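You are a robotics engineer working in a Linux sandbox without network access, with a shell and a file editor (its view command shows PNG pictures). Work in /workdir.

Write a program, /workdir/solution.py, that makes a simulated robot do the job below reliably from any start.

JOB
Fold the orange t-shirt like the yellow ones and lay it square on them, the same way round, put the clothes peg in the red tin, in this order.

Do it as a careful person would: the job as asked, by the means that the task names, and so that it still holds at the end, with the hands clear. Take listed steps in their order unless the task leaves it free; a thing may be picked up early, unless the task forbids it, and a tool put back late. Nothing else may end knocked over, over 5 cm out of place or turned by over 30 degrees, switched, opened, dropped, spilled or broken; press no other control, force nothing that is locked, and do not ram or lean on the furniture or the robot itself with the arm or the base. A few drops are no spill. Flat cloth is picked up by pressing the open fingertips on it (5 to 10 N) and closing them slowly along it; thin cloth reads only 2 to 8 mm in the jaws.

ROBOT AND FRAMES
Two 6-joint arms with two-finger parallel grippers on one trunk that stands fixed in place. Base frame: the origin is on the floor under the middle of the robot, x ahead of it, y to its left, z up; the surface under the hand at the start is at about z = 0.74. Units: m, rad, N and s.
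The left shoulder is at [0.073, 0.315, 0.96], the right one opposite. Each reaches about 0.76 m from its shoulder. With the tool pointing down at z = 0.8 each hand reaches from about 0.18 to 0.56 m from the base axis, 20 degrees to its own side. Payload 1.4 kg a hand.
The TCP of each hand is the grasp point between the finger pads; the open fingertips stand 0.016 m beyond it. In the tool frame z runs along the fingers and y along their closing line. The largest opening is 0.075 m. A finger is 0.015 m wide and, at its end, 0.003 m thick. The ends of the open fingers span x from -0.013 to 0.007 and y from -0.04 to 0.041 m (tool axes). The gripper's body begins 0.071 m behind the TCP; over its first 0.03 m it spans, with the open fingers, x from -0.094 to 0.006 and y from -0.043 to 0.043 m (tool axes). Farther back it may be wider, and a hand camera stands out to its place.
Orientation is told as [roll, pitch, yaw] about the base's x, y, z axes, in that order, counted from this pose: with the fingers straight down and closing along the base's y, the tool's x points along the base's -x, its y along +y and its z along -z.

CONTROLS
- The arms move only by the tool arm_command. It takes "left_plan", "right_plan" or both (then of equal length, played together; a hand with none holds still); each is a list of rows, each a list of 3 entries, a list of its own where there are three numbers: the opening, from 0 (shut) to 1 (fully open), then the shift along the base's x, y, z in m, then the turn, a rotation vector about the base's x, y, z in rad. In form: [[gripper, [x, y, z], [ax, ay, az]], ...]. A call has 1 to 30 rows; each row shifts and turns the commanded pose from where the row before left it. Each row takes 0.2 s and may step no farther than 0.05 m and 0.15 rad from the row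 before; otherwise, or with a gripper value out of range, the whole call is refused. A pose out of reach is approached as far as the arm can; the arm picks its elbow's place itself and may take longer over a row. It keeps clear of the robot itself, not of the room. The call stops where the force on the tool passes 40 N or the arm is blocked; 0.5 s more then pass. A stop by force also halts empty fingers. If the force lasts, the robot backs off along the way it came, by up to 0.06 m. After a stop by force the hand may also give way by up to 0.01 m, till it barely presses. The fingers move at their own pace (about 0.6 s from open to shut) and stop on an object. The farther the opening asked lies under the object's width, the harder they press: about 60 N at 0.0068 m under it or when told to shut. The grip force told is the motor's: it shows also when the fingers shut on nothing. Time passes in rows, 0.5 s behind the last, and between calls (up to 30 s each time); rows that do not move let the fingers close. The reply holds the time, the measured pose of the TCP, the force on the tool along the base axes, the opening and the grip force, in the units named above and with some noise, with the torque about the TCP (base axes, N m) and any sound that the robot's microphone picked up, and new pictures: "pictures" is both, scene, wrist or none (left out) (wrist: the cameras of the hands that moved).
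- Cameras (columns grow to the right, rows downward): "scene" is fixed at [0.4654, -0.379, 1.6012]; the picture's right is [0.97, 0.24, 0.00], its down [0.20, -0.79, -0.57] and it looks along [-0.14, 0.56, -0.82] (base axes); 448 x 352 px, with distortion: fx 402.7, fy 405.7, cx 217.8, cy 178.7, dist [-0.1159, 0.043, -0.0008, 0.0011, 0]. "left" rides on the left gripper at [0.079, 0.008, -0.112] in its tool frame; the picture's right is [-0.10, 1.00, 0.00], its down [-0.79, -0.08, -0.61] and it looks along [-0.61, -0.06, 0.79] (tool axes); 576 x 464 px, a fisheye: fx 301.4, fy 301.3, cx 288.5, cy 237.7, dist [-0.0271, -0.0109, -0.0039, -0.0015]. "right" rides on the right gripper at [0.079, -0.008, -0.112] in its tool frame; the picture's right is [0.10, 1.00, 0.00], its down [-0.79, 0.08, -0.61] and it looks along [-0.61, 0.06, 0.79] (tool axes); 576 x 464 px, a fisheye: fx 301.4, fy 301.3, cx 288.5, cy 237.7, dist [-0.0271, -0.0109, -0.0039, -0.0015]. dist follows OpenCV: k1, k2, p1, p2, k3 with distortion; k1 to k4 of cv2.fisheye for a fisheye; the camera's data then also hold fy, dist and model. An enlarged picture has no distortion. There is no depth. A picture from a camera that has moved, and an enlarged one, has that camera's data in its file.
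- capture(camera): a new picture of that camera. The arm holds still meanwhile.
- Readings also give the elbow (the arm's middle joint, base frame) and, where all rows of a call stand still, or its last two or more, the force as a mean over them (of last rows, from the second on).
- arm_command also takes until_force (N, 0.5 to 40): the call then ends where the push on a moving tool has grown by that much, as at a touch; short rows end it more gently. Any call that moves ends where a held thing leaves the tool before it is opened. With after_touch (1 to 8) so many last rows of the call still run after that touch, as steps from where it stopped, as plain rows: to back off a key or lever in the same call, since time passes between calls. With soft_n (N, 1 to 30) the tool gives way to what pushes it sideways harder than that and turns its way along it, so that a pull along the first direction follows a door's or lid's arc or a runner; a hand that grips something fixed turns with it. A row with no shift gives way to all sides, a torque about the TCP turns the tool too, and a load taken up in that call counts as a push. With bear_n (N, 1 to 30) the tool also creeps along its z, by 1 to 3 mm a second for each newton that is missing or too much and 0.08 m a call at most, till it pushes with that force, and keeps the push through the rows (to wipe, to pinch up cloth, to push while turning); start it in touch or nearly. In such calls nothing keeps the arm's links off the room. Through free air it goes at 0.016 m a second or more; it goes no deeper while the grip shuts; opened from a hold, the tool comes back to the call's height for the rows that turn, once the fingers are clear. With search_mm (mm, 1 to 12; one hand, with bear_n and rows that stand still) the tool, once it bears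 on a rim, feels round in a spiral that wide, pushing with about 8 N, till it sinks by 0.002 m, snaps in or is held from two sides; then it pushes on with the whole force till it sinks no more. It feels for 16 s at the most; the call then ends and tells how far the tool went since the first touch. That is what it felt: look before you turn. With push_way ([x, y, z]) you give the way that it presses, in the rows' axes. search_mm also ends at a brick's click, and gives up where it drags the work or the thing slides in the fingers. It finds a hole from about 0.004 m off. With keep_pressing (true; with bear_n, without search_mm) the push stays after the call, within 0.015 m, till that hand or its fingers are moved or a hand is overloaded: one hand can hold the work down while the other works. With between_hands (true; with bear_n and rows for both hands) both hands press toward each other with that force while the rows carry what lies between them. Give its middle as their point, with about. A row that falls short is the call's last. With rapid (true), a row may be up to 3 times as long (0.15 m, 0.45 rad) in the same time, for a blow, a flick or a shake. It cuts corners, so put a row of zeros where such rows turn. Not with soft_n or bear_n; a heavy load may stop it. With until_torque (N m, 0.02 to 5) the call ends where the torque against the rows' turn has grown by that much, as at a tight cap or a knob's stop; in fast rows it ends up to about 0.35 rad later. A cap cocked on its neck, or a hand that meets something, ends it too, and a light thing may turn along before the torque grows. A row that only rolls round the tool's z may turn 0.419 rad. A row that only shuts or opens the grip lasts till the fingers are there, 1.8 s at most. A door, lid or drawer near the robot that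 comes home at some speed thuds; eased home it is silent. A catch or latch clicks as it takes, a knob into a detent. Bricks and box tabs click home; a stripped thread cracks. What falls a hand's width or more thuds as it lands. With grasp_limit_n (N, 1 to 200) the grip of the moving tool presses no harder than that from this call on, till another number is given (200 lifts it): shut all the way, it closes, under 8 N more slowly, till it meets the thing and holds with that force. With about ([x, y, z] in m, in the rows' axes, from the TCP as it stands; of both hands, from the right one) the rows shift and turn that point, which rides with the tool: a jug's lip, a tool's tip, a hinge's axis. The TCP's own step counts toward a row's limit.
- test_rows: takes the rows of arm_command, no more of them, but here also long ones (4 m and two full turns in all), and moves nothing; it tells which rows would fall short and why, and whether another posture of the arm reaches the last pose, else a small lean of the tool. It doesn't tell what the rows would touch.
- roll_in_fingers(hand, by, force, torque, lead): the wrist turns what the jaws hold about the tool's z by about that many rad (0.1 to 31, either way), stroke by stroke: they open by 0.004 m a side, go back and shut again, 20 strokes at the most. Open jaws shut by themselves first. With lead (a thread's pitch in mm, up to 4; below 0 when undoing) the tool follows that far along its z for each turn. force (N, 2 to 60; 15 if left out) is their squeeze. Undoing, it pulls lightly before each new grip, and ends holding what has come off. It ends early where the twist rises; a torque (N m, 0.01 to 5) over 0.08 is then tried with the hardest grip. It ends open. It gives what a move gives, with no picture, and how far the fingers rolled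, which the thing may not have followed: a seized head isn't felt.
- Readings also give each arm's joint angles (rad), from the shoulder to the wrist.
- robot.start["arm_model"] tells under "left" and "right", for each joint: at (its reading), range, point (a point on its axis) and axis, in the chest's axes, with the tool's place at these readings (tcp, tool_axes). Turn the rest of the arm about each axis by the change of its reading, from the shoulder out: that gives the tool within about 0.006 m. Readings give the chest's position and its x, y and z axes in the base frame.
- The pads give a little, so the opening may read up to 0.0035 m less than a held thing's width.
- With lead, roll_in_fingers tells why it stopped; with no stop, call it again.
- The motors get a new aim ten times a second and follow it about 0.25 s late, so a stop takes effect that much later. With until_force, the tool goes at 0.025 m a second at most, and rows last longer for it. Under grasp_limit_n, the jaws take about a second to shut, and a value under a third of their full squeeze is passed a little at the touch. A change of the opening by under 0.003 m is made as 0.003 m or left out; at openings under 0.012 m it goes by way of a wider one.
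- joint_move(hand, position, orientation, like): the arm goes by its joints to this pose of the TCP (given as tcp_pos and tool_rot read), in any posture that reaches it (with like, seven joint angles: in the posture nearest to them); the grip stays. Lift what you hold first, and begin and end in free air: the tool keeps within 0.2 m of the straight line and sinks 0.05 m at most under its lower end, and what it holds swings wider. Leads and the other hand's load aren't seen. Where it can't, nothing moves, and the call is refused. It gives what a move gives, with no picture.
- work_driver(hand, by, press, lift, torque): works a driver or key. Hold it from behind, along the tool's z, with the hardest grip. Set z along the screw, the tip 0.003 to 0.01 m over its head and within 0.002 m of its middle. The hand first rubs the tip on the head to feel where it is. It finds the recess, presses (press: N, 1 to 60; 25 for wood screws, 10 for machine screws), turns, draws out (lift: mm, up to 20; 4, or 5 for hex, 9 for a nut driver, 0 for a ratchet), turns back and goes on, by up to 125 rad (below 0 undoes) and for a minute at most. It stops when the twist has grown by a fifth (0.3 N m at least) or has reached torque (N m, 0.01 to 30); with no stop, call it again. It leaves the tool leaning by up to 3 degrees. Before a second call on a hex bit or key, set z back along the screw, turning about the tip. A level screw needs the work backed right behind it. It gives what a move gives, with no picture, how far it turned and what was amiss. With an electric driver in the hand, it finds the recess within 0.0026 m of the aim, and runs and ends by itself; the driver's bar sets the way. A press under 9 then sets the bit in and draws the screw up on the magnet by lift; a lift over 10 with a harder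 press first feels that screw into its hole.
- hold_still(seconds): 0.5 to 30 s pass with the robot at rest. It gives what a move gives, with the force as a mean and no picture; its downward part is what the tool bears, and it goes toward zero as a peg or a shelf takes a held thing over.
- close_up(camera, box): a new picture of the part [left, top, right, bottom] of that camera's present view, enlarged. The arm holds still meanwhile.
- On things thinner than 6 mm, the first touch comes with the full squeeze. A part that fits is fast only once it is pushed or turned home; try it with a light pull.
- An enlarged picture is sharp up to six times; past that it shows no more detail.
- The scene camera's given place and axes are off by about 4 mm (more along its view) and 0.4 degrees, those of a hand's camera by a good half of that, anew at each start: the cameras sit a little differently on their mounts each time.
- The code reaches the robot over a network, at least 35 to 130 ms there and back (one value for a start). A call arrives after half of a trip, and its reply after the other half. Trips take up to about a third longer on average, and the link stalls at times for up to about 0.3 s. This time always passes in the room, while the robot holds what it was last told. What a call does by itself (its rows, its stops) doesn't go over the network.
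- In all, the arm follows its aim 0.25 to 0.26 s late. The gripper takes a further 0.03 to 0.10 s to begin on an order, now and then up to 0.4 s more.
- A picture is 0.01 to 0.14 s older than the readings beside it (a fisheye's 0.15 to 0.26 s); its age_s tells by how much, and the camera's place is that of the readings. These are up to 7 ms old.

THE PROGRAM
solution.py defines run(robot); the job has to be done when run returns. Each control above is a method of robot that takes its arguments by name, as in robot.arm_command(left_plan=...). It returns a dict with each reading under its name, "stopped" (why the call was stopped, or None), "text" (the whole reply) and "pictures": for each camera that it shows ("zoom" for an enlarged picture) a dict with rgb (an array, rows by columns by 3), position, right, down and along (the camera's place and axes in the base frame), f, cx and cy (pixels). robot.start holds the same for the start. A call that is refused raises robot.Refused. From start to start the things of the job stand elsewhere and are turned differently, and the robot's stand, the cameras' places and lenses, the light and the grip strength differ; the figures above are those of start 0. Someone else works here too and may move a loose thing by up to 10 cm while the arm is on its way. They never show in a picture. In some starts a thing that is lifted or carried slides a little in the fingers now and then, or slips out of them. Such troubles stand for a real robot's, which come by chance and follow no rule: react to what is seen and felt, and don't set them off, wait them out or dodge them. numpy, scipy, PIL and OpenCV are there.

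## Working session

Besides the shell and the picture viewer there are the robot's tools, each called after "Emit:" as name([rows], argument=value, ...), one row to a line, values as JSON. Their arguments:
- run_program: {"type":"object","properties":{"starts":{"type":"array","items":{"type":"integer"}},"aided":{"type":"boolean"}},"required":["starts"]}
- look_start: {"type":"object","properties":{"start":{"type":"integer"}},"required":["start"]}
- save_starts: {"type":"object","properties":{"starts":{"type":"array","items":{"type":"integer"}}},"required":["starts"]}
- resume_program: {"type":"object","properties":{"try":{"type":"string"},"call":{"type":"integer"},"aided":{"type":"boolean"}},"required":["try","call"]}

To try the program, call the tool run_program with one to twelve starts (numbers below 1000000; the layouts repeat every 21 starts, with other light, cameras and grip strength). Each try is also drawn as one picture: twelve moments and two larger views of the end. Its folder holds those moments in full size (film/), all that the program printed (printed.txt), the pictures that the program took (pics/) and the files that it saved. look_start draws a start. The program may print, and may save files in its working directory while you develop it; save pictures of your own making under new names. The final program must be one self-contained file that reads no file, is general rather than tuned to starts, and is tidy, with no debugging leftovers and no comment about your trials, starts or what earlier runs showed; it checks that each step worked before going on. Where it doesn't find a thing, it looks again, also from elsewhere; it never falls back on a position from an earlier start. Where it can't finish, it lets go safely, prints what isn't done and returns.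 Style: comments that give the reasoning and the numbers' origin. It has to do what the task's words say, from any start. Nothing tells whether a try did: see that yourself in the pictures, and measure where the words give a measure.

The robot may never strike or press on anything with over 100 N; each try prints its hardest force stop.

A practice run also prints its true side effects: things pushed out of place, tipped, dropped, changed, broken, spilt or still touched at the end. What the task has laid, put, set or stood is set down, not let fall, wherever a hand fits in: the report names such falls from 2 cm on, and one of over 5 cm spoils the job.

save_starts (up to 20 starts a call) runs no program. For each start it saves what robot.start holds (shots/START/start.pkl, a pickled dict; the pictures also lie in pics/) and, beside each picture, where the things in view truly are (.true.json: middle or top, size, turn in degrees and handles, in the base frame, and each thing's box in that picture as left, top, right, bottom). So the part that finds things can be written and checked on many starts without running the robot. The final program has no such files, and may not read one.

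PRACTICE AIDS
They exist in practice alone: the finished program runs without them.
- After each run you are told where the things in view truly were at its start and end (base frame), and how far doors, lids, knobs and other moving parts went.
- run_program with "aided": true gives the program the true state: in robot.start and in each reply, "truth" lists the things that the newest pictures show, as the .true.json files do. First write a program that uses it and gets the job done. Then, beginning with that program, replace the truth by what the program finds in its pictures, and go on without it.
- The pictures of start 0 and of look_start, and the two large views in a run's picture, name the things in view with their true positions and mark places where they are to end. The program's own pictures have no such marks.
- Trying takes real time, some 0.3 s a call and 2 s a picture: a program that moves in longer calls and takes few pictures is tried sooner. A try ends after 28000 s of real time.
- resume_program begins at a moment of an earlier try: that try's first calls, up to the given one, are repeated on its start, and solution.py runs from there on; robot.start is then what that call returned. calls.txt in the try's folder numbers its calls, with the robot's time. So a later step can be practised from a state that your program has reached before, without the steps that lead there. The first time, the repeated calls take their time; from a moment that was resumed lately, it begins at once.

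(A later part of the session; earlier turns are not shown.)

```bash
cd /workdir; mkdir -p dev; cat > dev/mont.py <<'E'
import pickle,numpy as np,cv2,json,sys
def load(s): return pickle.load(open(f'/workdir/shots/{s}/start.pkl','rb'))
for cam,sc in (('scene',1),('right',0.78),('left',0.78)):
  for part,ss in enumerate((range(0,12),list(range(12,23))+[42])):
    ims=[]
    for s in ss:
        im=load(s)['pictures'][cam]['rgb'][:,:,::-1].copy()
        im=cv2.resize(im,(448,352))
        cv2.putText(im,str(s),(5,25),0,0.9,(0,0,255),2); ims.append(im)
    cv2.imwrite(f'/workdir/dev/m_{cam}{part}.png',np.vstack([np.hstack(ims[i:i+4]) for i in range(0,12,4)]))
for s in list(range(23))+[42]:
    st=load(s); th={}
    for c in ('scene','left','right'):
        for t in json.load(open(f'/workdir/shots/{s}/pics/000_{c}.true.json'))['things']:
            t.pop('box',None); th[json.dumps(t)]=t
    p=st['pictures']['scene']
    print('==',s,'L',st['left_tcp_pos'],'R',st['right_tcp_pos'],'cam',p['position'],p['along'],p['f'],p['rgb'].shape,st['chest position'])
    for t in th.values(): print('   ',{k:v for k,v in t.items() if k not in('corners','tilt')})
E
python3 dev/mont.py
```

```text
== 0 L [0.2673, 0.583, 0.9521] R [0.2705, -0.0433, 0.9508] cam [ 0.4654 -0.379   1.6012] [-0.1402  0.5556 -0.8196] 402.7 (352, 448, 3) [-0.0001, 0.0001, 0.96]
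    {'name': 'orange t-shirt', 'centre': [0.459, -0.08, 0.742], 'top_z': 0.749, 'own_corners': [[0.212, 0.061, 0.742], [0.246, -0.27, 0.742], [0.599, -0.319, 0.743], [0.547, 0.182, 0.743]], 'lies_open': 1.0, 'neck': [0.661, -0.06, 0.742]}
    {'name': 'clothes peg', 'centre': [0.518, 0.334, 0.747], 'size': [0.084, 0.017, 0.015], 'yaw': -96.0, 'foot_top_z': [0.74, 0.755]}
    {'name': 'peg tin', 'top': [0.615, 0.255, 0.744], 'size': [0.134, 0.094], 'yaw': -107.0}
    {'name': 'folded yellow t-shirt', 'centre': [0.304, 0.364, 0.771], 'size': [0.189, 0.229, 0.021], 'yaw': -80.0, 'foot_top_z': [0.761, 0.782]}
    {'name': 'folded yellow t-shirt', 'centre': [0.318, 0.364, 0.75], 'size': [0.189, 0.229, 0.021], 'yaw': -83.0, 'foot_top_z': [0.738, 0.762]}
== 1 L [0.2715, 0.5772, 0.9525] R [0.2687, -0.0666, 0.9919] cam [1.5414 0.1039 1.5949] [-0.8264  0.0558 -0.5603] 426.3 (352, 448, 3) [-0.0001, -0.0, 0.9599]
    {'name': 'orange t-shirt', 'centre': [0.497, -0.113, 0.742], 'top_z': 0.748, 'own_corners': [[0.288, 0.081, 0.742], [0.247, -0.249, 0.742], [0.579, -0.377, 0.743], [0.642, 0.123, 0.743]], 'lies_open': 1.0, 'neck': [0.698, -0.138, 0.742]}
    {'name': 'clothes peg', 'centre': [0.537, 0.368, 0.747], 'size': [0.084, 0.017, 0.015], 'yaw': -89.0, 'foot_top_z': [0.74, 0.755]}
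    {'name': 'peg tin', 'top': [0.653, 0.319, 0.744], 'size': [0.134, 0.094], 'yaw': -67.0}
    {'name': 'folded yellow t-shirt', 'centre': [0.341, 0.342, 0.771], 'size': [0.189, 0.229, 0.021], 'yaw': -106.0, 'foot_top_z': [0.761, 0.782]}
    {'name': 'folded yellow t-shirt', 'centre': [0.348, 0.332, 0.75], 'size': [0.189, 0.229, 0.021], 'yaw': -109.0, 'foot_top_z': [0.738, 0.762]}
== 2 L [0.3249, 0.2326, 1.0196] R [0.3277, -0.0793, 0.9503] cam [ 0.7885 -0.3658  1.5817] [-0.4449  0.4841 -0.7534] 358.0 (352, 448, 3) [-0.0, 0.0, 0.9601]
    {'name': 'orange t-shirt', 'centre': [0.44, -0.093, 0.742], 'top_z': 0.748, 'own_corners': [[0.171, 0.002, 0.742], [0.264, -0.318, 0.742], [0.621, -0.303, 0.743], [0.479, 0.181, 0.743]], 'lies_open': 1.0, 'neck': [0.635, -0.036, 0.742]}
    {'name': 'clothes peg', 'centre': [0.53, 0.397, 0.747], 'size': [0.084, 0.017, 0.015], 'yaw': 87.0, 'foot_top_z': [0.74, 0.755]}
    {'name': 'peg tin', 'top': [0.693, 0.199, 0.744], 'size': [0.134, 0.094], 'yaw': -83.0}
    {'name': 'folded yellow t-shirt', 'centre': [0.284, 0.352, 0.771], 'size': [0.189, 0.229, 0.021], 'yaw': -89.0, 'foot_top_z': [0.761, 0.782]}
    {'name': 'folded yellow t-shirt', 'centre': [0.295, 0.344, 0.75], 'size': [0.189, 0.229, 0.021], 'yaw': -92.0, 'foot_top_z': [0.738, 0.762]}
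== 3 L [0.2467, 0.4826, 0.9958] R [0.3069, -0.1261, 0.9508] cam [0.9919 0.4384 1.526 ] [-0.6472 -0.2647 -0.7149] 337.1 (352, 448, 3) [-0.0001, 0.0001, 0.9602]
    {'name': 'orange t-shirt', 'centre': [0.41, -0.187, 0.742], 'top_z': 0.748, 'own_corners': [[0.176, -0.024, 0.742], [0.181, -0.357, 0.742], [0.529, -0.437, 0.742], [0.521, 0.067, 0.743]], 'lies_open': 1.0, 'neck': [0.613, -0.184, 0.742]}
    {'name': 'clothes peg', 'centre': [0.474, 0.278, 0.747], 'size': [0.084, 0.017, 0.015], 'yaw': -90.0, 'foot_top_z': [0.74, 0.755]}
    {'name': 'peg tin', 'top': [0.592, 0.255, 0.744], 'size': [0.134, 0.094], 'yaw': -65.0}
    {'name': 'folded yellow t-shirt', 'centre': [0.292, 0.279, 0.771], 'size': [0.189, 0.229, 0.021], 'yaw': -79.0, 'foot_top_z': [0.761, 0.782]}
    {'name': 'folded yellow t-shirt', 'centre': [0.305, 0.279, 0.75], 'size': [0.189, 0.229, 0.021], 'yaw': -82.0, 'foot_top_z': [0.738, 0.762]}
== 4 L [0.2133, 0.5124, 1.0106] R [0.2691, -0.0084, 0.9516] cam [1.1293 0.3778 1.4831] [-0.7111 -0.156  -0.6855] 350.5 (352, 448, 3) [0.0, 0.0, 0.9601]
    {'name': 'orange t-shirt', 'centre': [0.492, -0.098, 0.742], 'top_z': 0.749, 'own_corners': [[0.234, 0.025, 0.742], [0.294, -0.303, 0.742], [0.65, -0.326, 0.743], [0.56, 0.171, 0.743]], 'lies_open': 1.0, 'neck': [0.692, -0.062, 0.742]}
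    {'name': 'clothes peg', 'centre': [0.515, 0.396, 0.747], 'size': [0.084, 0.017, 0.015], 'yaw': -73.0, 'foot_top_z': [0.74, 0.755]}
    {'name': 'peg tin', 'top': [0.668, 0.339, 0.744], 'size': [0.134, 0.094], 'yaw': -112.0}
    {'name': 'folded yellow t-shirt', 'centre': [0.336, 0.309, 0.771], 'size': [0.189, 0.229, 0.021], 'yaw': -88.0, 'foot_top_z': [0.761, 0.782]}
    {'name': 'folded yellow t-shirt', 'centre': [0.347, 0.302, 0.75], 'size': [0.189, 0.229, 0.021], 'yaw': -90.0, 'foot_top_z': [0.738, 0.762]}
== 5 L [0.3218, 0.5287, 0.9503] R [0.3114, -0.1141, 0.9518] cam [ 0.8219 -0.4062  1.509 ] [-0.4771  0.481  -0.7355] 369.2 (352, 448, 3) [-0.0, -0.0001, 0.9599]
    {'name': 'orange t-shirt', 'centre': [0.446, -0.208, 0.742], 'top_z': 0.748, 'own_corners': [[0.185, -0.092, 0.742], [0.253, -0.418, 0.742], [0.61, -0.431, 0.743], [0.507, 0.063, 0.743]], 'lies_open': 1.0, 'neck': [0.645, -0.166, 0.742]}
    {'name': 'clothes peg', 'centre': [0.502, 0.163, 0.747], 'size': [0.084, 0.017, 0.015], 'yaw': -103.0, 'foot_top_z': [0.74, 0.755]}
    {'name': 'peg tin', 'top': [0.635, 0.218, 0.744], 'size': [0.134, 0.094], 'yaw': -68.0}
    {'name': 'folded yellow t-shirt', 'centre': [0.286, 0.307, 0.771], 'size': [0.189, 0.229, 0.021], 'yaw': -95.0, 'foot_top_z': [0.761, 0.782]}
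    {'name': 'folded yellow t-shirt', 'centre': [0.295, 0.294, 0.75], 'size': [0.189, 0.229, 0.021], 'yaw': -98.0, 'foot_top_z': [0.738, 0.762]}
== 6 L [0.2571, 0.4671, 1.0137] R [0.3581, -0.1629, 0.9519] cam [0.7777 0.6311 1.5795] [-0.3925 -0.5437 -0.7418] 337.1 (352, 448, 3) [-0.0001, 0.0001, 0.9601]
    {'name': 'orange t-shirt', 'centre': [0.45, -0.177, 0.742], 'top_z': 0.749, 'own_corners': [[0.209, -0.025, 0.742], [0.229, -0.357, 0.742], [0.58, -0.421, 0.743], [0.549, 0.082, 0.743]], 'lies_open': 1.0, 'neck': [0.653, -0.164, 0.742]}
    {'name': 'clothes peg', 'centre': [0.486, 0.206, 0.747], 'size': [0.084, 0.017, 0.015], 'yaw': -89.0, 'foot_top_z': [0.74, 0.755]}
    {'name': 'peg tin', 'top': [0.637, 0.212, 0.744], 'size': [0.134, 0.094], 'yaw': -99.0}
    {'name': 'folded yellow t-shirt', 'centre': [0.305, 0.282, 0.771], 'size': [0.189, 0.229, 0.021], 'yaw': -82.0, 'foot_top_z': [0.761, 0.782]}
    {'name': 'folded yellow t-shirt', 'centre': [0.319, 0.281, 0.75], 'size': [0.189, 0.229, 0.021], 'yaw': -84.0, 'foot_top_z': [0.738, 0.762]}
== 7 L [0.2328, 0.4976, 0.995] R [0.2696, -0.0589, 0.9879] cam [ 0.7067 -0.4013  1.6028] [-0.3     0.5247 -0.7967] 341.7 (352, 448, 3) [-0.0, -0.0002, 0.9601]
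    {'name': 'orange t-shirt', 'centre': [0.46, -0.157, 0.742], 'top_z': 0.749, 'own_corners': [[0.235, 0.017, 0.742], [0.223, -0.315, 0.742], [0.566, -0.413, 0.743], [0.583, 0.091, 0.742]], 'lies_open': 1.0, 'neck': [0.663, -0.164, 0.742]}
    {'name': 'clothes peg', 'centre': [0.524, 0.334, 0.747], 'size': [0.084, 0.017, 0.015], 'yaw': -87.0, 'foot_top_z': [0.74, 0.755]}
    {'name': 'peg tin', 'top': [0.736, 0.279, 0.744], 'size': [0.134, 0.094], 'yaw': -86.0}
    {'name': 'folded yellow t-shirt', 'centre': [0.356, 0.293, 0.771], 'size': [0.189, 0.229, 0.021], 'yaw': -84.0, 'foot_top_z': [0.761, 0.782]}
    {'name': 'folded yellow t-shirt', 'centre': [0.369, 0.291, 0.75], 'size': [0.189, 0.229, 0.021], 'yaw': -86.0, 'foot_top_z': [0.738, 0.762]}
== 8 L [0.2886, 0.5627, 0.9527] R [0.3235, -0.0763, 0.9519] cam [ 1.1266 -0.1034  1.4785] [-0.7212  0.2335 -0.6522] 426.3 (352, 448, 3) [-0.0001, 0.0001, 0.96]
    {'name': 'orange t-shirt', 'centre': [0.458, -0.14, 0.742], 'top_z': 0.748, 'own_corners': [[0.218, 0.014, 0.742], [0.236, -0.318, 0.742], [0.586, -0.386, 0.743], [0.559, 0.118, 0.743]], 'lies_open': 1.0, 'neck': [0.661, -0.129, 0.742]}
    {'name': 'clothes peg', 'centre': [0.554, 0.269, 0.747], 'size': [0.084, 0.017, 0.015], 'yaw': -76.0, 'foot_top_z': [0.74, 0.755]}
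    {'name': 'peg tin', 'top': [0.667, 0.286, 0.744], 'size': [0.134, 0.094], 'yaw': -72.0}
    {'name': 'folded yellow t-shirt', 'centre': [0.347, 0.293, 0.771], 'size': [0.189, 0.229, 0.021], 'yaw': -92.0, 'foot_top_z': [0.761, 0.782]}
    {'name': 'folded yellow t-shirt', 'centre': [0.357, 0.283, 0.75], 'size': [0.189, 0.229, 0.021], 'yaw': -94.0, 'foot_top_z': [0.738, 0.762]}
== 9 L [0.3022, 0.5529, 0.9522] R [0.3159, -0.1018, 0.9511] cam [ 0.4605 -0.3908  1.6227] [-0.1083  0.491  -0.8644] 389.1 (352, 448, 3) [-0.0, -0.0, 0.9601]
    {'name': 'orange t-shirt', 'centre': [0.428, -0.172, 0.742], 'top_z': 0.748, 'own_corners': [[0.189, -0.017, 0.742], [0.205, -0.349, 0.742], [0.554, -0.418, 0.743], [0.53, 0.086, 0.743]], 'lies_open': 1.0, 'neck': [0.631, -0.162, 0.742]}
    {'name': 'clothes peg', 'centre': [0.514, 0.224, 0.747], 'size': [0.084, 0.017, 0.015], 'yaw': -95.0, 'foot_top_z': [0.74, 0.755]}
    {'name': 'peg tin', 'top': [0.643, 0.215, 0.744], 'size': [0.134, 0.094], 'yaw': -57.0}
    {'name': 'folded yellow t-shirt', 'centre': [0.304, 0.319, 0.771], 'size': [0.189, 0.229, 0.021], 'yaw': -83.0, 'foot_top_z': [0.761, 0.782]}
    {'name': 'folded yellow t-shirt', 'centre': [0.317, 0.317, 0.75], 'size': [0.189, 0.229, 0.021], 'yaw': -86.0, 'foot_top_z': [0.738, 0.762]}
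== 10 L [0.2401, 0.4846, 0.9884] R [0.268, -0.062, 1.0019] cam [ 0.9723 -0.0441  1.583 ] [-0.6317  0.1523 -0.7601] 402.3 (352, 448, 3) [0.0, -0.0001, 0.9599]
    {'name': 'orange t-shirt', 'centre': [0.43, -0.207, 0.742], 'top_z': 0.748, 'own_corners': [[0.182, -0.066, 0.742], [0.218, -0.397, 0.742], [0.571, -0.446, 0.743], [0.517, 0.056, 0.743]], 'lies_open': 1.0, 'neck': [0.632, -0.186, 0.742]}
    {'name': 'clothes peg', 'centre': [0.485, 0.236, 0.747], 'size': [0.084, 0.017, 0.015], 'yaw': -95.0, 'foot_top_z': [0.74, 0.755]}
    {'name': 'peg tin', 'top': [0.586, 0.319, 0.744], 'size': [0.134, 0.094], 'yaw': -68.0}
    {'name': 'folded yellow t-shirt', 'centre': [0.291, 0.293, 0.771], 'size': [0.189, 0.229, 0.021], 'yaw': -96.0, 'foot_top_z': [0.761, 0.782]}
    {'name': 'folded yellow t-shirt', 'centre': [0.3, 0.279, 0.75], 'size': [0.189, 0.229, 0.021], 'yaw': -98.0, 'foot_top_z': [0.738, 0.762]}
    {'name': 'red tin', 'centre': [0.586, 0.319, 0.76], 'size': [0.14, 0.1, 0.04], 'yaw': -68.0, 'foot_top_z': [0.74, 0.78]}
== 11 L [0.3492, 0.2674, 0.9497] R [0.3248, -0.0722, 0.9511] cam [ 1.1897 -0.1132  1.3395] [-0.8078  0.2738 -0.5219] 402.8 (352, 448, 3) [-0.0, -0.0001, 0.9601]
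    {'name': 'orange t-shirt', 'centre': [0.503, -0.158, 0.742], 'top_z': 0.749, 'own_corners': [[0.224, -0.1, 0.742], [0.358, -0.404, 0.742], [0.709, -0.343, 0.743], [0.506, 0.119, 0.743]], 'lies_open': 1.0, 'neck': [0.688, -0.077, 0.742]}
    {'name': 'clothes peg', 'centre': [0.539, 0.258, 0.747], 'size': [0.084, 0.017, 0.015], 'yaw': -83.0, 'foot_top_z': [0.74, 0.755]}
    {'name': 'peg tin', 'top': [0.679, 0.31, 0.744], 'size': [0.134, 0.094], 'yaw': -94.0}
    {'name': 'folded yellow t-shirt', 'centre': [0.314, 0.307, 0.771], 'size': [0.189, 0.229, 0.021], 'yaw': -93.0, 'foot_top_z': [0.761, 0.782]}
    {'name': 'folded yellow t-shirt', 'centre': [0.324, 0.296, 0.75], 'size': [0.189, 0.229, 0.021], 'yaw': -95.0, 'foot_top_z': [0.738, 0.762]}
    {'name': 'red tin', 'centre': [0.679, 0.31, 0.76], 'size': [0.14, 0.1, 0.04], 'yaw': -94.0, 'foot_top_z': [0.74, 0.78]}
== 12 L [0.302, 0.1448, 1.0216] R [0.3128, -0.1118, 0.9509] cam [ 0.8994 -0.203   1.592 ] [-0.5637  0.2937 -0.772 ] 375.8 (352, 448, 3) [-0.0, -0.0, 0.9601]
    {'name': 'orange t-shirt', 'centre': [0.423, -0.221, 0.742], 'top_z': 0.748, 'own_corners': [[0.193, -0.053, 0.742], [0.19, -0.385, 0.742], [0.536, -0.474, 0.743], [0.54, 0.03, 0.743]], 'lies_open': 1.0, 'neck': [0.626, -0.223, 0.742]}
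    {'name': 'clothes peg', 'centre': [0.519, 0.378, 0.747], 'size': [0.084, 0.017, 0.015], 'yaw': -135.0, 'foot_top_z': [0.74, 0.755]}
    {'name': 'peg tin', 'top': [0.628, 0.169, 0.744], 'size': [0.134, 0.094], 'yaw': -65.0}
    {'name': 'folded yellow t-shirt', 'centre': [0.285, 0.295, 0.771], 'size': [0.189, 0.229, 0.021], 'yaw': -89.0, 'foot_top_z': [0.761, 0.782]}
    {'name': 'folded yellow t-shirt', 'centre': [0.295, 0.287, 0.75], 'size': [0.189, 0.229, 0.021], 'yaw': -92.0, 'foot_top_z': [0.738, 0.762]}
    {'name': 'red tin', 'centre': [0.628, 0.169, 0.76], 'size': [0.14, 0.1, 0.04], 'yaw': -65.0, 'foot_top_z': [0.74, 0.78]}
== 13 L [0.2872, 0.5676, 0.9495] R [0.3161, -0.1032, 0.9743] cam [1.0806 0.0038 1.6152] [-0.6134  0.1356 -0.7781] 419.8 (352, 448, 3) [-0.0001, -0.0, 0.96]
    {'name': 'orange t-shirt', 'centre': [0.562, -0.14, 0.742], 'top_z': 0.748, 'own_corners': [[0.348, 0.049, 0.742], [0.315, -0.283, 0.742], [0.652, -0.402, 0.743], [0.701, 0.1, 0.743]], 'lies_open': 1.0, 'neck': [0.764, -0.159, 0.742]}
    {'name': 'clothes peg', 'centre': [0.548, 0.263, 0.747], 'size': [0.084, 0.017, 0.015], 'yaw': -92.0, 'foot_top_z': [0.74, 0.755]}
    {'name': 'peg tin', 'top': [0.697, 0.346, 0.744], 'size': [0.134, 0.094], 'yaw': -128.0}
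    {'name': 'folded yellow t-shirt', 'centre': [0.364, 0.279, 0.771], 'size': [0.189, 0.229, 0.021], 'yaw': -85.0, 'foot_top_z': [0.761, 0.782]}
    {'name': 'folded yellow t-shirt', 'centre': [0.377, 0.275, 0.75], 'size': [0.189, 0.229, 0.021], 'yaw': -88.0, 'foot_top_z': [0.738, 0.762]}
== 14 L [0.2222, 0.5048, 1.0145] R [0.3247, -0.0768, 0.9514] cam [ 0.8754 -0.4036  1.4678] [-0.4917  0.5572 -0.6691] 348.4 (352, 448, 3) [-0.0002, -0.0001, 0.9599]
    {'name': 'orange t-shirt', 'centre': [0.44, -0.134, 0.742], 'top_z': 0.749, 'own_corners': [[0.183, -0.01, 0.742], [0.241, -0.338, 0.742], [0.597, -0.362, 0.743], [0.509, 0.134, 0.743]], 'lies_open': 1.0, 'neck': [0.64, -0.099, 0.742]}
    {'name': 'clothes peg', 'centre': [0.482, 0.249, 0.747], 'size': [0.084, 0.017, 0.015], 'yaw': -134.0, 'foot_top_z': [0.74, 0.755]}
    {'name': 'peg tin', 'top': [0.688, 0.339, 0.744], 'size': [0.134, 0.094], 'yaw': -56.0}
    {'name': 'folded yellow t-shirt', 'centre': [0.278, 0.315, 0.771], 'size': [0.189, 0.229, 0.021], 'yaw': -79.0, 'foot_top_z': [0.761, 0.782]}
    {'name': 'folded yellow t-shirt', 'centre': [0.292, 0.315, 0.75], 'size': [0.189, 0.229, 0.021], 'yaw': -81.0, 'foot_top_z': [0.738, 0.762]}
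    {'name': 'porch post', 'centre': [0.32, -0.475, 0.764], 'size': [0.016, 0.016, 0.048], 'yaw': -90.0, 'foot_top_z': [0.74, 0.788]}
    {'name': 'porch post', 'centre': [0.24, -0.475, 0.764], 'size': [0.016, 0.016, 0.048], 'yaw': -90.0, 'foot_top_z': [0.74, 0.788]}
    {'name': 'chimney', 'centre': [0.42, -0.475, 0.759], 'size': [0.025, 0.025, 0.038], 'yaw': -90.0, 'foot_top_z': [0.74, 0.778]}
== 15 L [0.2923, 0.5646, 0.9518] R [0.2696, -0.0566, 0.9974] cam [ 0.956  -0.1999  1.6067] [-0.557   0.3157 -0.7682] 382.1 (352, 448, 3) [-0.0001, 0.0001, 0.96]
    {'name': 'orange t-shirt', 'centre': [0.427, -0.113, 0.742], 'top_z': 0.748, 'own_corners': [[0.206, 0.067, 0.742], [0.186, -0.265, 0.742], [0.526, -0.372, 0.743], [0.557, 0.131, 0.743]], 'lies_open': 1.0, 'neck': [0.63, -0.126, 0.742]}
    {'name': 'clothes peg', 'centre': [0.546, 0.249, 0.747], 'size': [0.084, 0.017, 0.015], 'yaw': -119.0, 'foot_top_z': [0.74, 0.755]}
    {'name': 'peg tin', 'top': [0.69, 0.288, 0.744], 'size': [0.134, 0.094], 'yaw': -114.0}
    {'name': 'folded yellow t-shirt', 'centre': [0.298, 0.367, 0.771], 'size': [0.189, 0.229, 0.021], 'yaw': -87.0, 'foot_top_z': [0.761, 0.782]}
    {'name': 'folded yellow t-shirt', 'centre': [0.31, 0.361, 0.75], 'size': [0.189, 0.229, 0.021], 'yaw': -90.0, 'foot_top_z': [0.738, 0.762]}
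== 16 L [0.2707, 0.5767, 0.9516] R [0.2653, -0.064, 0.9997] cam [ 0.6071 -0.3016  1.6275] [-0.293   0.4323 -0.8528] 385.8 (352, 448, 3) [-0.0001, -0.0, 0.96]
    {'name': 'orange t-shirt', 'centre': [0.456, -0.087, 0.742], 'top_z': 0.749, 'own_corners': [[0.193, 0.024, 0.742], [0.268, -0.301, 0.742], [0.624, -0.307, 0.743], [0.511, 0.185, 0.743]], 'lies_open': 1.0, 'neck': [0.654, -0.041, 0.742]}
    {'name': 'clothes peg', 'centre': [0.477, 0.303, 0.747], 'size': [0.084, 0.017, 0.015], 'yaw': -110.0, 'foot_top_z': [0.74, 0.755]}
    {'name': 'peg tin', 'top': [0.59, 0.252, 0.744], 'size': [0.134, 0.094], 'yaw': -64.0}
    {'name': 'folded yellow t-shirt', 'centre': [0.28, 0.427, 0.771], 'size': [0.189, 0.229, 0.021], 'yaw': -88.0, 'foot_top_z': [0.761, 0.782]}
    {'name': 'folded yellow t-shirt', 'centre': [0.291, 0.42, 0.75], 'size': [0.189, 0.229, 0.021], 'yaw': -91.0, 'foot_top_z': [0.738, 0.762]}
== 17 L [0.2795, 0.5709, 0.951] R [0.3268, -0.0742, 0.951] cam [0.8997 1.0617 1.803 ] [-0.3694 -0.6216 -0.6907] 426.3 (352, 448, 3) [0.0003, 0.0001, 0.9598]
    {'name': 'orange t-shirt', 'centre': [0.501, -0.162, 0.742], 'top_z': 0.749, 'own_corners': [[0.261, -0.008, 0.742], [0.279, -0.34, 0.742], [0.629, -0.408, 0.743], [0.602, 0.096, 0.743]], 'lies_open': 1.0, 'neck': [0.704, -0.151, 0.742]}
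    {'name': 'clothes peg', 'centre': [0.557, 0.347, 0.747], 'size': [0.084, 0.017, 0.015], 'yaw': -110.0, 'foot_top_z': [0.74, 0.755]}
    {'name': 'peg tin', 'top': [0.752, 0.306, 0.744], 'size': [0.134, 0.094], 'yaw': -78.0}
    {'name': 'folded yellow t-shirt', 'centre': [0.34, 0.304, 0.771], 'size': [0.189, 0.229, 0.021], 'yaw': -101.0, 'foot_top_z': [0.761, 0.782]}
    {'name': 'folded yellow t-shirt', 'centre': [0.348, 0.291, 0.75], 'size': [0.189, 0.229, 0.021], 'yaw': -104.0, 'foot_top_z': [0.738, 0.762]}
== 18 L [0.3067, 0.2501, 1.0086] R [0.2691, -0.0225, 0.9523] cam [ 1.0136 -0.2631  1.4541] [-0.6491  0.438  -0.6219] 363.2 (352, 448, 3) [0.0001, 0.0, 0.96]
    {'name': 'orange t-shirt', 'centre': [0.416, -0.087, 0.742], 'top_z': 0.75, 'own_corners': [[0.196, 0.093, 0.742], [0.175, -0.239, 0.742], [0.515, -0.346, 0.743], [0.546, 0.157, 0.743]], 'lies_open': 1.0, 'neck': [0.619, -0.1, 0.742]}
    {'name': 'clothes peg', 'centre': [0.522, 0.289, 0.747], 'size': [0.084, 0.017, 0.015], 'yaw': -50.0, 'foot_top_z': [0.74, 0.755]}
    {'name': 'peg tin', 'top': [0.672, 0.353, 0.744], 'size': [0.134, 0.094], 'yaw': -88.0}
    {'name': 'folded yellow t-shirt', 'centre': [0.293, 0.322, 0.771], 'size': [0.189, 0.229, 0.021], 'yaw': -84.0, 'foot_top_z': [0.761, 0.782]}
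    {'name': 'folded yellow t-shirt', 'centre': [0.307, 0.319, 0.75], 'size': [0.189, 0.229, 0.021], 'yaw': -86.0, 'foot_top_z': [0.738, 0.762]}
== 19 L [0.239, 0.4851, 1.007] R [0.3173, -0.0936, 0.9522] cam [0.591  0.7893 1.5279] [-0.2219 -0.6646 -0.7135] 342.5 (352, 448, 3) [-0.0001, 0.0001, 0.9599]
    {'name': 'orange t-shirt', 'centre': [0.517, -0.125, 0.742], 'top_z': 0.748, 'own_corners': [[0.237, -0.068, 0.742], [0.373, -0.372, 0.742], [0.724, -0.309, 0.743], [0.518, 0.151, 0.742]], 'lies_open': 1.0, 'neck': [0.702, -0.043, 0.742]}
    {'name': 'clothes peg', 'centre': [0.558, 0.218, 0.747], 'size': [0.084, 0.017, 0.015], 'yaw': 61.0, 'foot_top_z': [0.74, 0.755]}
    {'name': 'peg tin', 'top': [0.669, 0.301, 0.744], 'size': [0.134, 0.094], 'yaw': -98.0}
    {'name': 'folded yellow t-shirt', 'centre': [0.336, 0.322, 0.771], 'size': [0.189, 0.229, 0.021], 'yaw': -94.0, 'foot_top_z': [0.761, 0.782]}
    {'name': 'folded yellow t-shirt', 'centre': [0.345, 0.309, 0.75], 'size': [0.189, 0.229, 0.021], 'yaw': -97.0, 'foot_top_z': [0.738, 0.762]}
== 20 L [0.2501, 0.5925, 0.952] R [0.2703, -0.0027, 0.9522] cam [ 0.4618 -0.3285  1.6621] [-0.1293  0.5076 -0.8518] 405.9 (352, 448, 3) [0.0, 0.0001, 0.96]
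    {'name': 'orange t-shirt', 'centre': [0.44, -0.065, 0.742], 'top_z': 0.749, 'own_corners': [[0.18, 0.052, 0.742], [0.246, -0.274, 0.742], [0.603, -0.289, 0.743], [0.502, 0.205, 0.743]], 'lies_open': 1.0, 'neck': [0.639, -0.024, 0.742]}
    {'name': 'clothes peg', 'centre': [0.495, 0.338, 0.747], 'size': [0.084, 0.017, 0.015], 'yaw': -110.0, 'foot_top_z': [0.74, 0.755]}
    {'name': 'peg tin', 'top': [0.62, 0.365, 0.744], 'size': [0.134, 0.094], 'yaw': -119.0}
    {'name': 'folded yellow t-shirt', 'centre': [0.29, 0.401, 0.771], 'size': [0.189, 0.229, 0.021], 'yaw': -78.0, 'foot_top_z': [0.761, 0.782]}
    {'name': 'folded yellow t-shirt', 'centre': [0.304, 0.402, 0.75], 'size': [0.189, 0.229, 0.021], 'yaw': -81.0, 'foot_top_z': [0.738, 0.762]}
== 21 L [0.3646, 0.3194, 0.9505] R [0.3276, -0.077, 0.9508] cam [ 1.0429 -0.5977  1.6246] [-0.5407  0.5669 -0.6215] 426.3 (352, 448, 3) [0.0, 0.0, 0.9599]
    {'name': 'orange t-shirt', 'centre': [0.459, -0.08, 0.742], 'top_z': 0.749, 'own_corners': [[0.212, 0.061, 0.742], [0.246, -0.27, 0.742], [0.599, -0.319, 0.743], [0.547, 0.182, 0.743]], 'lies_open': 1.0, 'neck': [0.661, -0.06, 0.742]}
    {'name': 'clothes peg', 'centre': [0.518, 0.334, 0.747], 'size': [0.084, 0.017, 0.015], 'yaw': -96.0, 'foot_top_z': [0.74, 0.755]}
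    {'name': 'peg tin', 'top': [0.615, 0.255, 0.744], 'size': [0.134, 0.094], 'yaw': -107.0}
    {'name': 'folded yellow t-shirt', 'centre': [0.304, 0.364, 0.771], 'size': [0.189, 0.229, 0.021], 'yaw': -80.0, 'foot_top_z': [0.761, 0.782]}
    {'name': 'folded yellow t-shirt', 'centre': [0.318, 0.364, 0.75], 'size': [0.189, 0.229, 0.021], 'yaw': -83.0, 'foot_top_z': [0.738, 0.762]}
    {'name': 'red tin', 'centre': [0.615, 0.255, 0.76], 'size': [0.14, 0.1, 0.04], 'yaw': -107.0, 'foot_top_z': [0.74, 0.78]}
    {'name': 'porch post', 'centre': [0.32, -0.475, 0.764], 'size': [0.016, 0.016, 0.048], 'yaw': -90.0, 'foot_top_z': [0.74, 0.788]}
    {'name': 'porch post', 'centre': [0.24, -0.475, 0.764], 'size': [0.016, 0.016, 0.048], 'yaw': -90.0, 'foot_top_z': [0.74, 0.788]}
    {'name': 'chimney', 'centre': [0.42, -0.475, 0.759], 'size': [0.025, 0.025, 0.038], 'yaw': -90.0, 'foot_top_z': [0.74, 0.778]}
== 22 L [0.2734, 0.58, 0.9522] R [0.2659, -0.0525, 0.952] cam [ 1.0567 -0.0778  1.576 ] [-0.6451  0.199  -0.7377] 409.2 (352, 448, 3) [0.0, 0.0001, 0.96]
    {'name': 'orange t-shirt', 'centre': [0.497, -0.113, 0.742], 'top_z': 0.748, 'own_corners': [[0.288, 0.081, 0.742], [0.247, -0.249, 0.742], [0.579, -0.377, 0.743], [0.642, 0.123, 0.743]], 'lies_open': 1.0, 'neck': [0.698, -0.138, 0.742]}
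    {'name': 'clothes peg', 'centre': [0.537, 0.368, 0.747], 'size': [0.084, 0.017, 0.015], 'yaw': -89.0, 'foot_top_z': [0.74, 0.755]}
    {'name': 'peg tin', 'top': [0.653, 0.319, 0.744], 'size': [0.134, 0.094], 'yaw': -67.0}
    {'name': 'folded yellow t-shirt', 'centre': [0.341, 0.342, 0.771], 'size': [0.189, 0.229, 0.021], 'yaw': -106.0, 'foot_top_z': [0.761, 0.782]}
    {'name': 'folded yellow t-shirt', 'centre': [0.348, 0.332, 0.75], 'size': [0.189, 0.229, 0.021], 'yaw': -109.0, 'foot_top_z': [0.738, 0.762]}
== 42 L [0.2205, 0.5096, 1.0146] R [0.27, -0.046, 0.9506] cam [ 0.5626 -0.6757  1.7887] [-0.1754  0.6398 -0.7483] 426.3 (352, 448, 3) [0.0, 0.0, 0.96]
    {'name': 'orange t-shirt', 'centre': [0.459, -0.08, 0.742], 'top_z': 0.749, 'own_corners': [[0.212, 0.061, 0.742], [0.246, -0.27, 0.742], [0.599, -0.319, 0.743], [0.547, 0.182, 0.743]], 'lies_open': 1.0, 'neck': [0.661, -0.06, 0.742]}
    {'name': 'clothes peg', 'centre': [0.518, 0.334, 0.747], 'size': [0.084, 0.017, 0.015], 'yaw': -96.0, 'foot_top_z': [0.74, 0.755]}
    {'name': 'peg tin', 'top': [0.615, 0.255, 0.744], 'size': [0.134, 0.094], 'yaw': -107.0}
    {'name': 'folded yellow t-shirt', 'centre': [0.304, 0.364, 0.771], 'size': [0.189, 0.229, 0.021], 'yaw': -80.0, 'foot_top_z': [0.761, 0.782]}
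    {'name': 'folded yellow t-shirt', 'centre': [0.318, 0.364, 0.75], 'size': [0.189, 0.229, 0.021], 'yaw': -83.0, 'foot_top_z': [0.738, 0.762]}
```

View /workdir/dev/m_scene0.png

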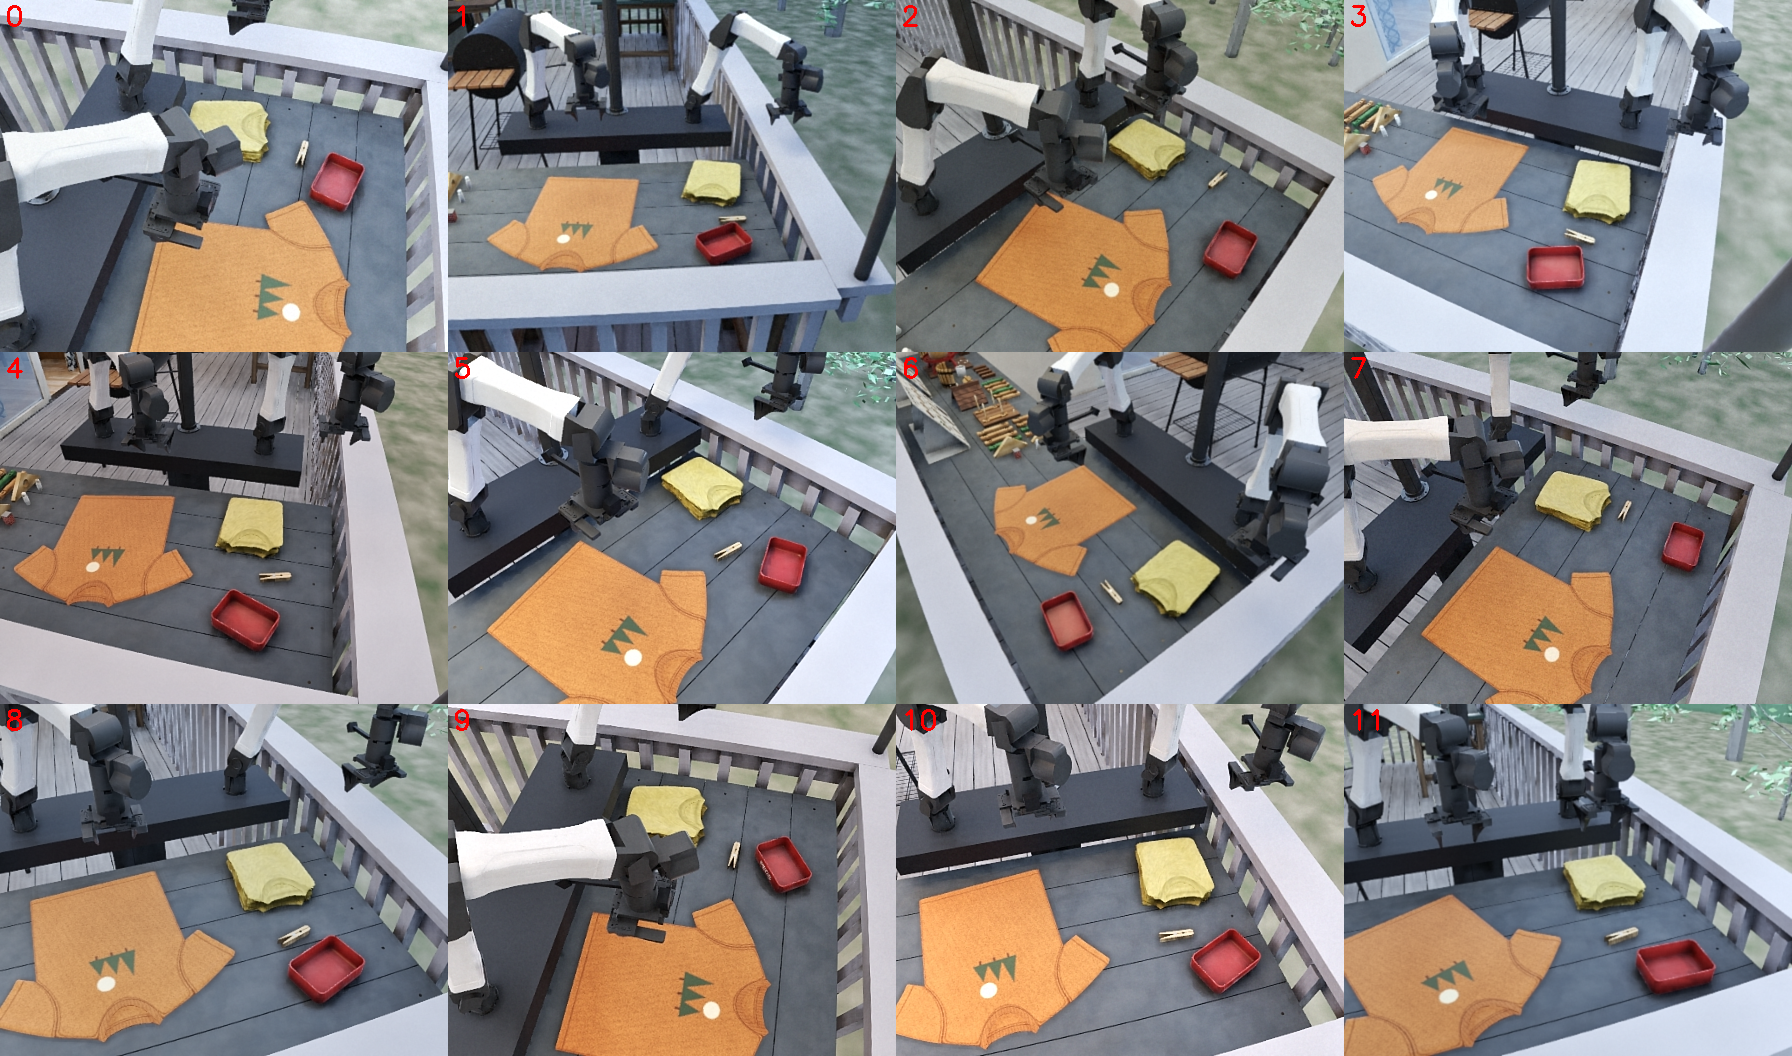

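View /workdir/dev/m_scene1.png

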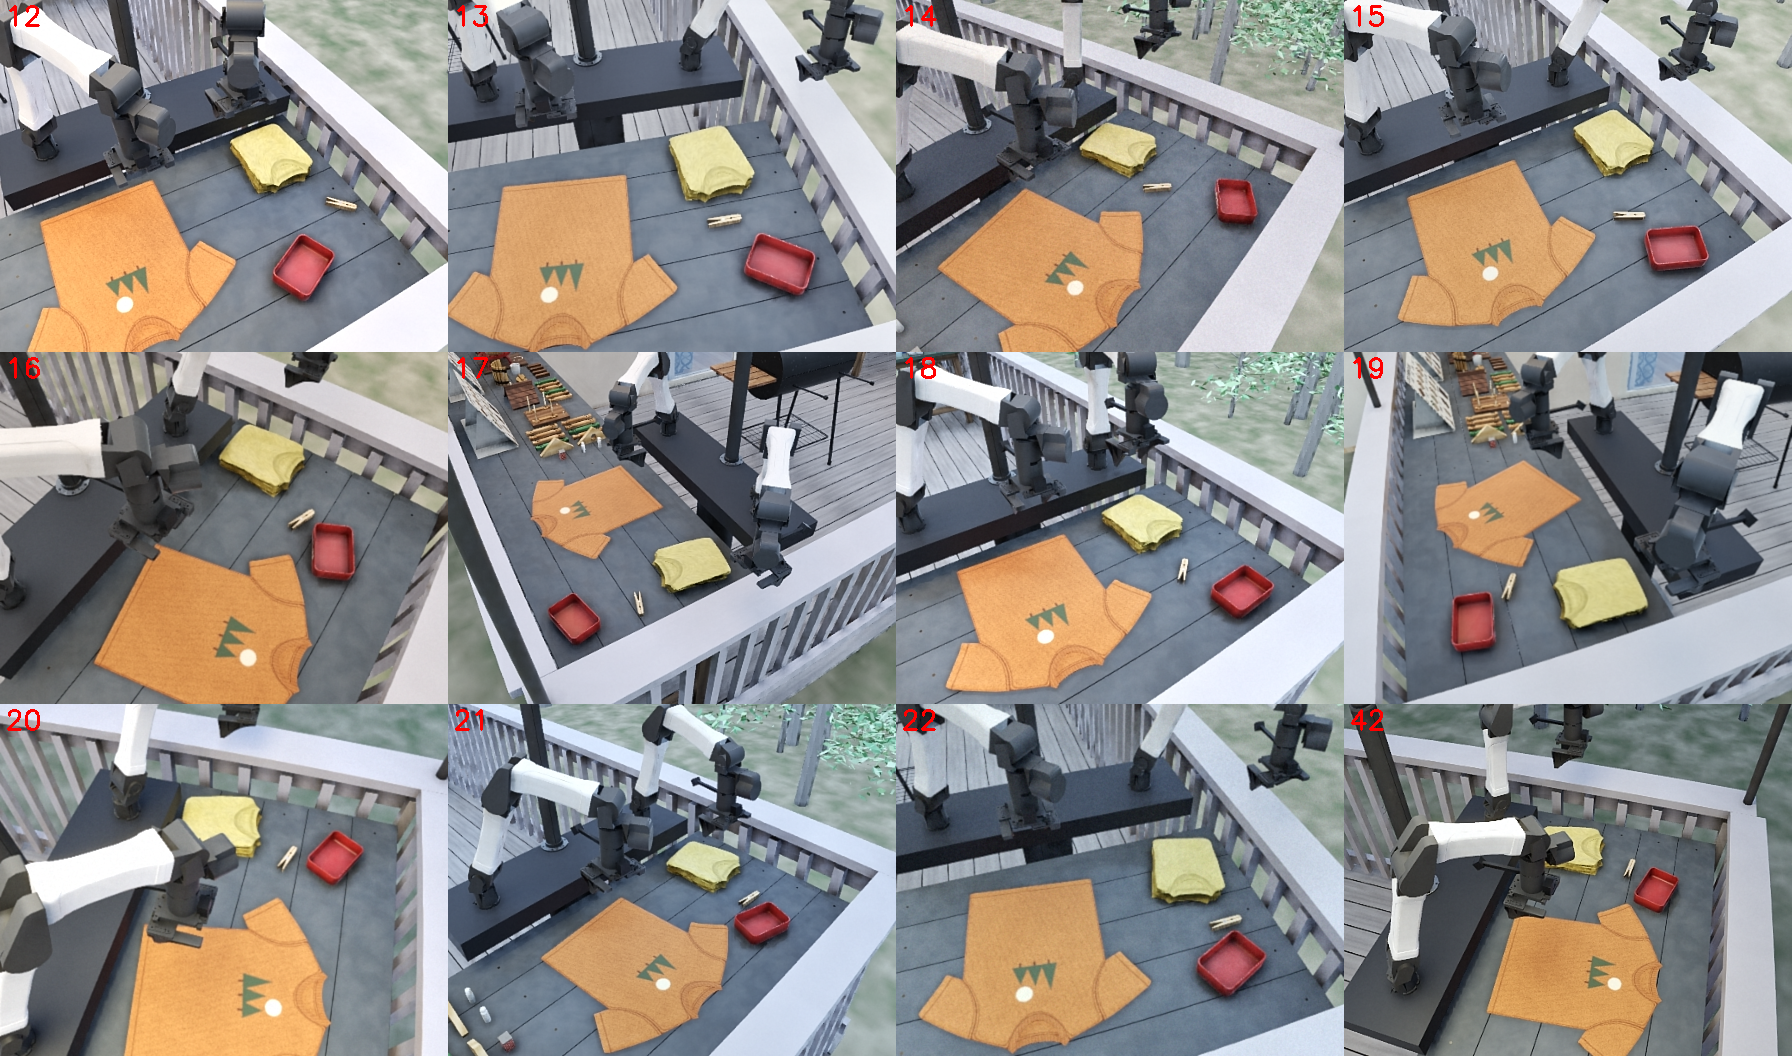

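```bash
cd /workdir; cat > solution.py <<'E'
import numpy as np, cv2, time, os
def run(robot):
    print(os.getcwd(), os.listdir('.'))
    print(robot.start['truth'])
    def show(r):
        print({k:r[k] for k in r if k not in('text','pictures','truth') and 'elbow' not in k and 'chest' not in k})
    r=robot.close_up(camera='scene',box=[200,130,320,230]); print(r['text']); print({k:v for k,v in r['pictures']['zoom'].items() if k!='rgb'}, r['pictures']['zoom']['rgb'].shape)
    r=robot.close_up(camera='scene',box=[20,130,190,260])
    r=robot.close_up(camera='scene',box=[0,0,448,352]); print({k:v for k,v in r['pictures']['zoom'].items() if k!='rgb'}, r['pictures']['zoom']['rgb'].shape)
    for i in range(4):
        r=robot.arm_command(right_plan=[[1,[0,0,0],[0,0,0]]]*2); show(r)
    r=robot.arm_command(right_plan=[[1,[0.02,0,0],[0,0,0]]]*5); show(r); print(r['text'])
    for i in range(3):
        r=robot.arm_command(right_plan=[[1,[0.001,0,0],[0,0,0]]]*2); show(r)
    r=robot.arm_command(left_plan=[[1,[0.01,-0.02,0.005],[0,0,0]]]*8,pictures='both'); show(r)
    r=robot.test_rows(right_plan=[[1,[0.4,0,-0.2],[0,0,0]]]); print(r['text'])
    r=robot.close_up(camera='left',box=[100,0,480,300]); print({k:v for k,v in r['pictures']['zoom'].items() if k!='rgb'}, r['pictures']['zoom']['rgb'].shape)
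E
```

```text
(no output)
```

Emit:
run_program(starts=[4], aided=true)

```text
start 4: the program ran to its end; ended at 11 s after 14 calls; force stops 0; side effects: none; picture: runs/003_start4/film.png
truly, at the start (base frame, m): orange t-shirt middle [0.492, -0.098, 0.742], its own corners (two of the hem, then the upper outer ends) [[0.234, 0.025, 0.742], [0.294, -0.303, 0.742], [0.65, -0.326, 0.743], [0.56, 0.171, 0.743]], the middle of its top edge [0.692, -0.062, 0.742], 100% lying open; clothes peg middle [0.515, 0.396, 0.747], turned -73.0 degrees; peg tin top [0.668, 0.339, 0.744], turned -112.0 degrees; folded yellow t-shirt middle [0.336, 0.309, 0.771], turned -88.0 degrees; folded yellow t-shirt middle [0.347, 0.302, 0.75], turned -90.0 degrees
truly, at the end (base frame, m): orange t-shirt middle [0.492, -0.098, 0.742], its own corners (two of the hem, then the upper outer ends) [[0.234, 0.025, 0.742], [0.294, -0.303, 0.742], [0.65, -0.326, 0.743], [0.56, 0.171, 0.743]], the middle of its top edge [0.692, -0.062, 0.742], 100% lying open; clothes peg middle [0.515, 0.396, 0.747], turned -73.0 degrees; peg tin top [0.668, 0.339, 0.744], turned -112.0 degrees; folded yellow t-shirt middle [0.336, 0.309, 0.771], turned -88.0 degrees; folded yellow t-shirt middle [0.347, 0.302, 0.75], turned -90.0 degrees
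 0.5124, 1.0106], 'left_tool_rot': [-0.012, -0.003, 0.018], 'left_wrist_force': [-0.5, 0.2, -1.0], 'left_ft_torque': [0.01, -0.01, -0.02], 'left_width': 0.075, 'left_finger_force': 0.0, 'left_joint angles': [-0.831, 0.082, 0.0, 1.62, 1.447, 1.56, -0.813], 'right_tcp_pos': [0.3699, -0.006, 0.9566], 'right_tool_rot': [0.033, -0.011, 0.014], 'right_wrist_force': [-5.8, -3.9, -2.2], 'right_ft_torque': [-0.03, -0.03, -0.03], 'right_width': 0.075, 'right_finger_force': 0.0, 'right_joint angles': [0.688, 0.784, 0.0, 0.827, 1.503, 1.552, 0.674], "right joints allow a turn about the tool's z of": [1.396, -0.175]}
{'stopped': None, 'time': 8.7, 'left_tcp_pos': [0.2134, 0.5124, 1.0106], 'left_tool_rot': [-0.012, -0.003, 0.018], 'left_wrist_force': [0.5, 0.5, 0.4], 'left_ft_torque': [0.01, 0.04, 0.01], 'left_width': 0.075, 'left_finger_force': 0.0, 'left_joint angles': [-0.831, 0.082, 0.0, 1.62, 1.447, 1.56, -0.813], 'right_tcp_pos': [0.3714, -0.006, 0.9569], 'right_tool_rot': [0.033, -0.011, 0.014], 'right_wrist_force': [-5.1, -3.2, -2.7], 'right_ft_torque': [0.04, -0.03, -0.02], 'right_width': 0.075, 'right_finger_force': 0.1, 'right_joint angles': [0.686, 0.794, 0.0, 0.808, 1.511, 1.552, 0.672], "right joints allow a turn about the tool's z of": [1.396, 0.0]}
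{'stopped': None, 'time': 10.4, 'left_tcp_pos': [0.2639, 0.4149, 1.0247], 'left_tool_rot': [-0.021, 0.014, 0.002], 'left_wrist_force': [-0.4, 1.3, -1.1], 'left_ft_torque': [0.0, -0.07, -0.04], 'left_width': 0.075, 'left_finger_force': 0.1, 'left_joint angles': [-0.442, 0.037, 0.0, 1.614, 1.513, 1.559, -0.44], 'left hand out of reach, approached as far as the arm can': 'row 6 (row 6: joint 4 at its end (1 is at the shoulder); short by 0.024 m and 0.0 rad)', 'right_tcp_pos': [0.3716, -0.0061, 0.9569], 'right_tool_rot': [0.033, -0.011, 0.014], 'right_wrist_force': [-4.9, -3.1, -1.7], 'right_ft_torque': [0.04, -0.03, 0.01], 'right_width': 0.075, 'right_finger_force': 0.1, 'right_joint angles': [0.686, 0.794, 0.0, 0.808, 1.511, 1.552, 0.672], "left joints allow a turn about the tool's z of": [1.047, -2.094]}
right hand would fall short: row 1 (row 1: joint 4 at its end (1 is at the shoulder); short by 0.435 m and 0.0 rad; no clear posture reaches the last pose from here)
{'position': array([0.1852, 0.4251, 1.1373]), 'right': array([ 0.0924,  0.9955, -0.0215]), 'down': array([ 0.7967, -0.061 ,  0.6013]), 'along': array([ 0.5972, -0.0727, -0.7988]), 'f': 254.5, 'cx': 283.7, 'cy': 437.4, 'age_s': 0.202} (576, 576, 3)
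```

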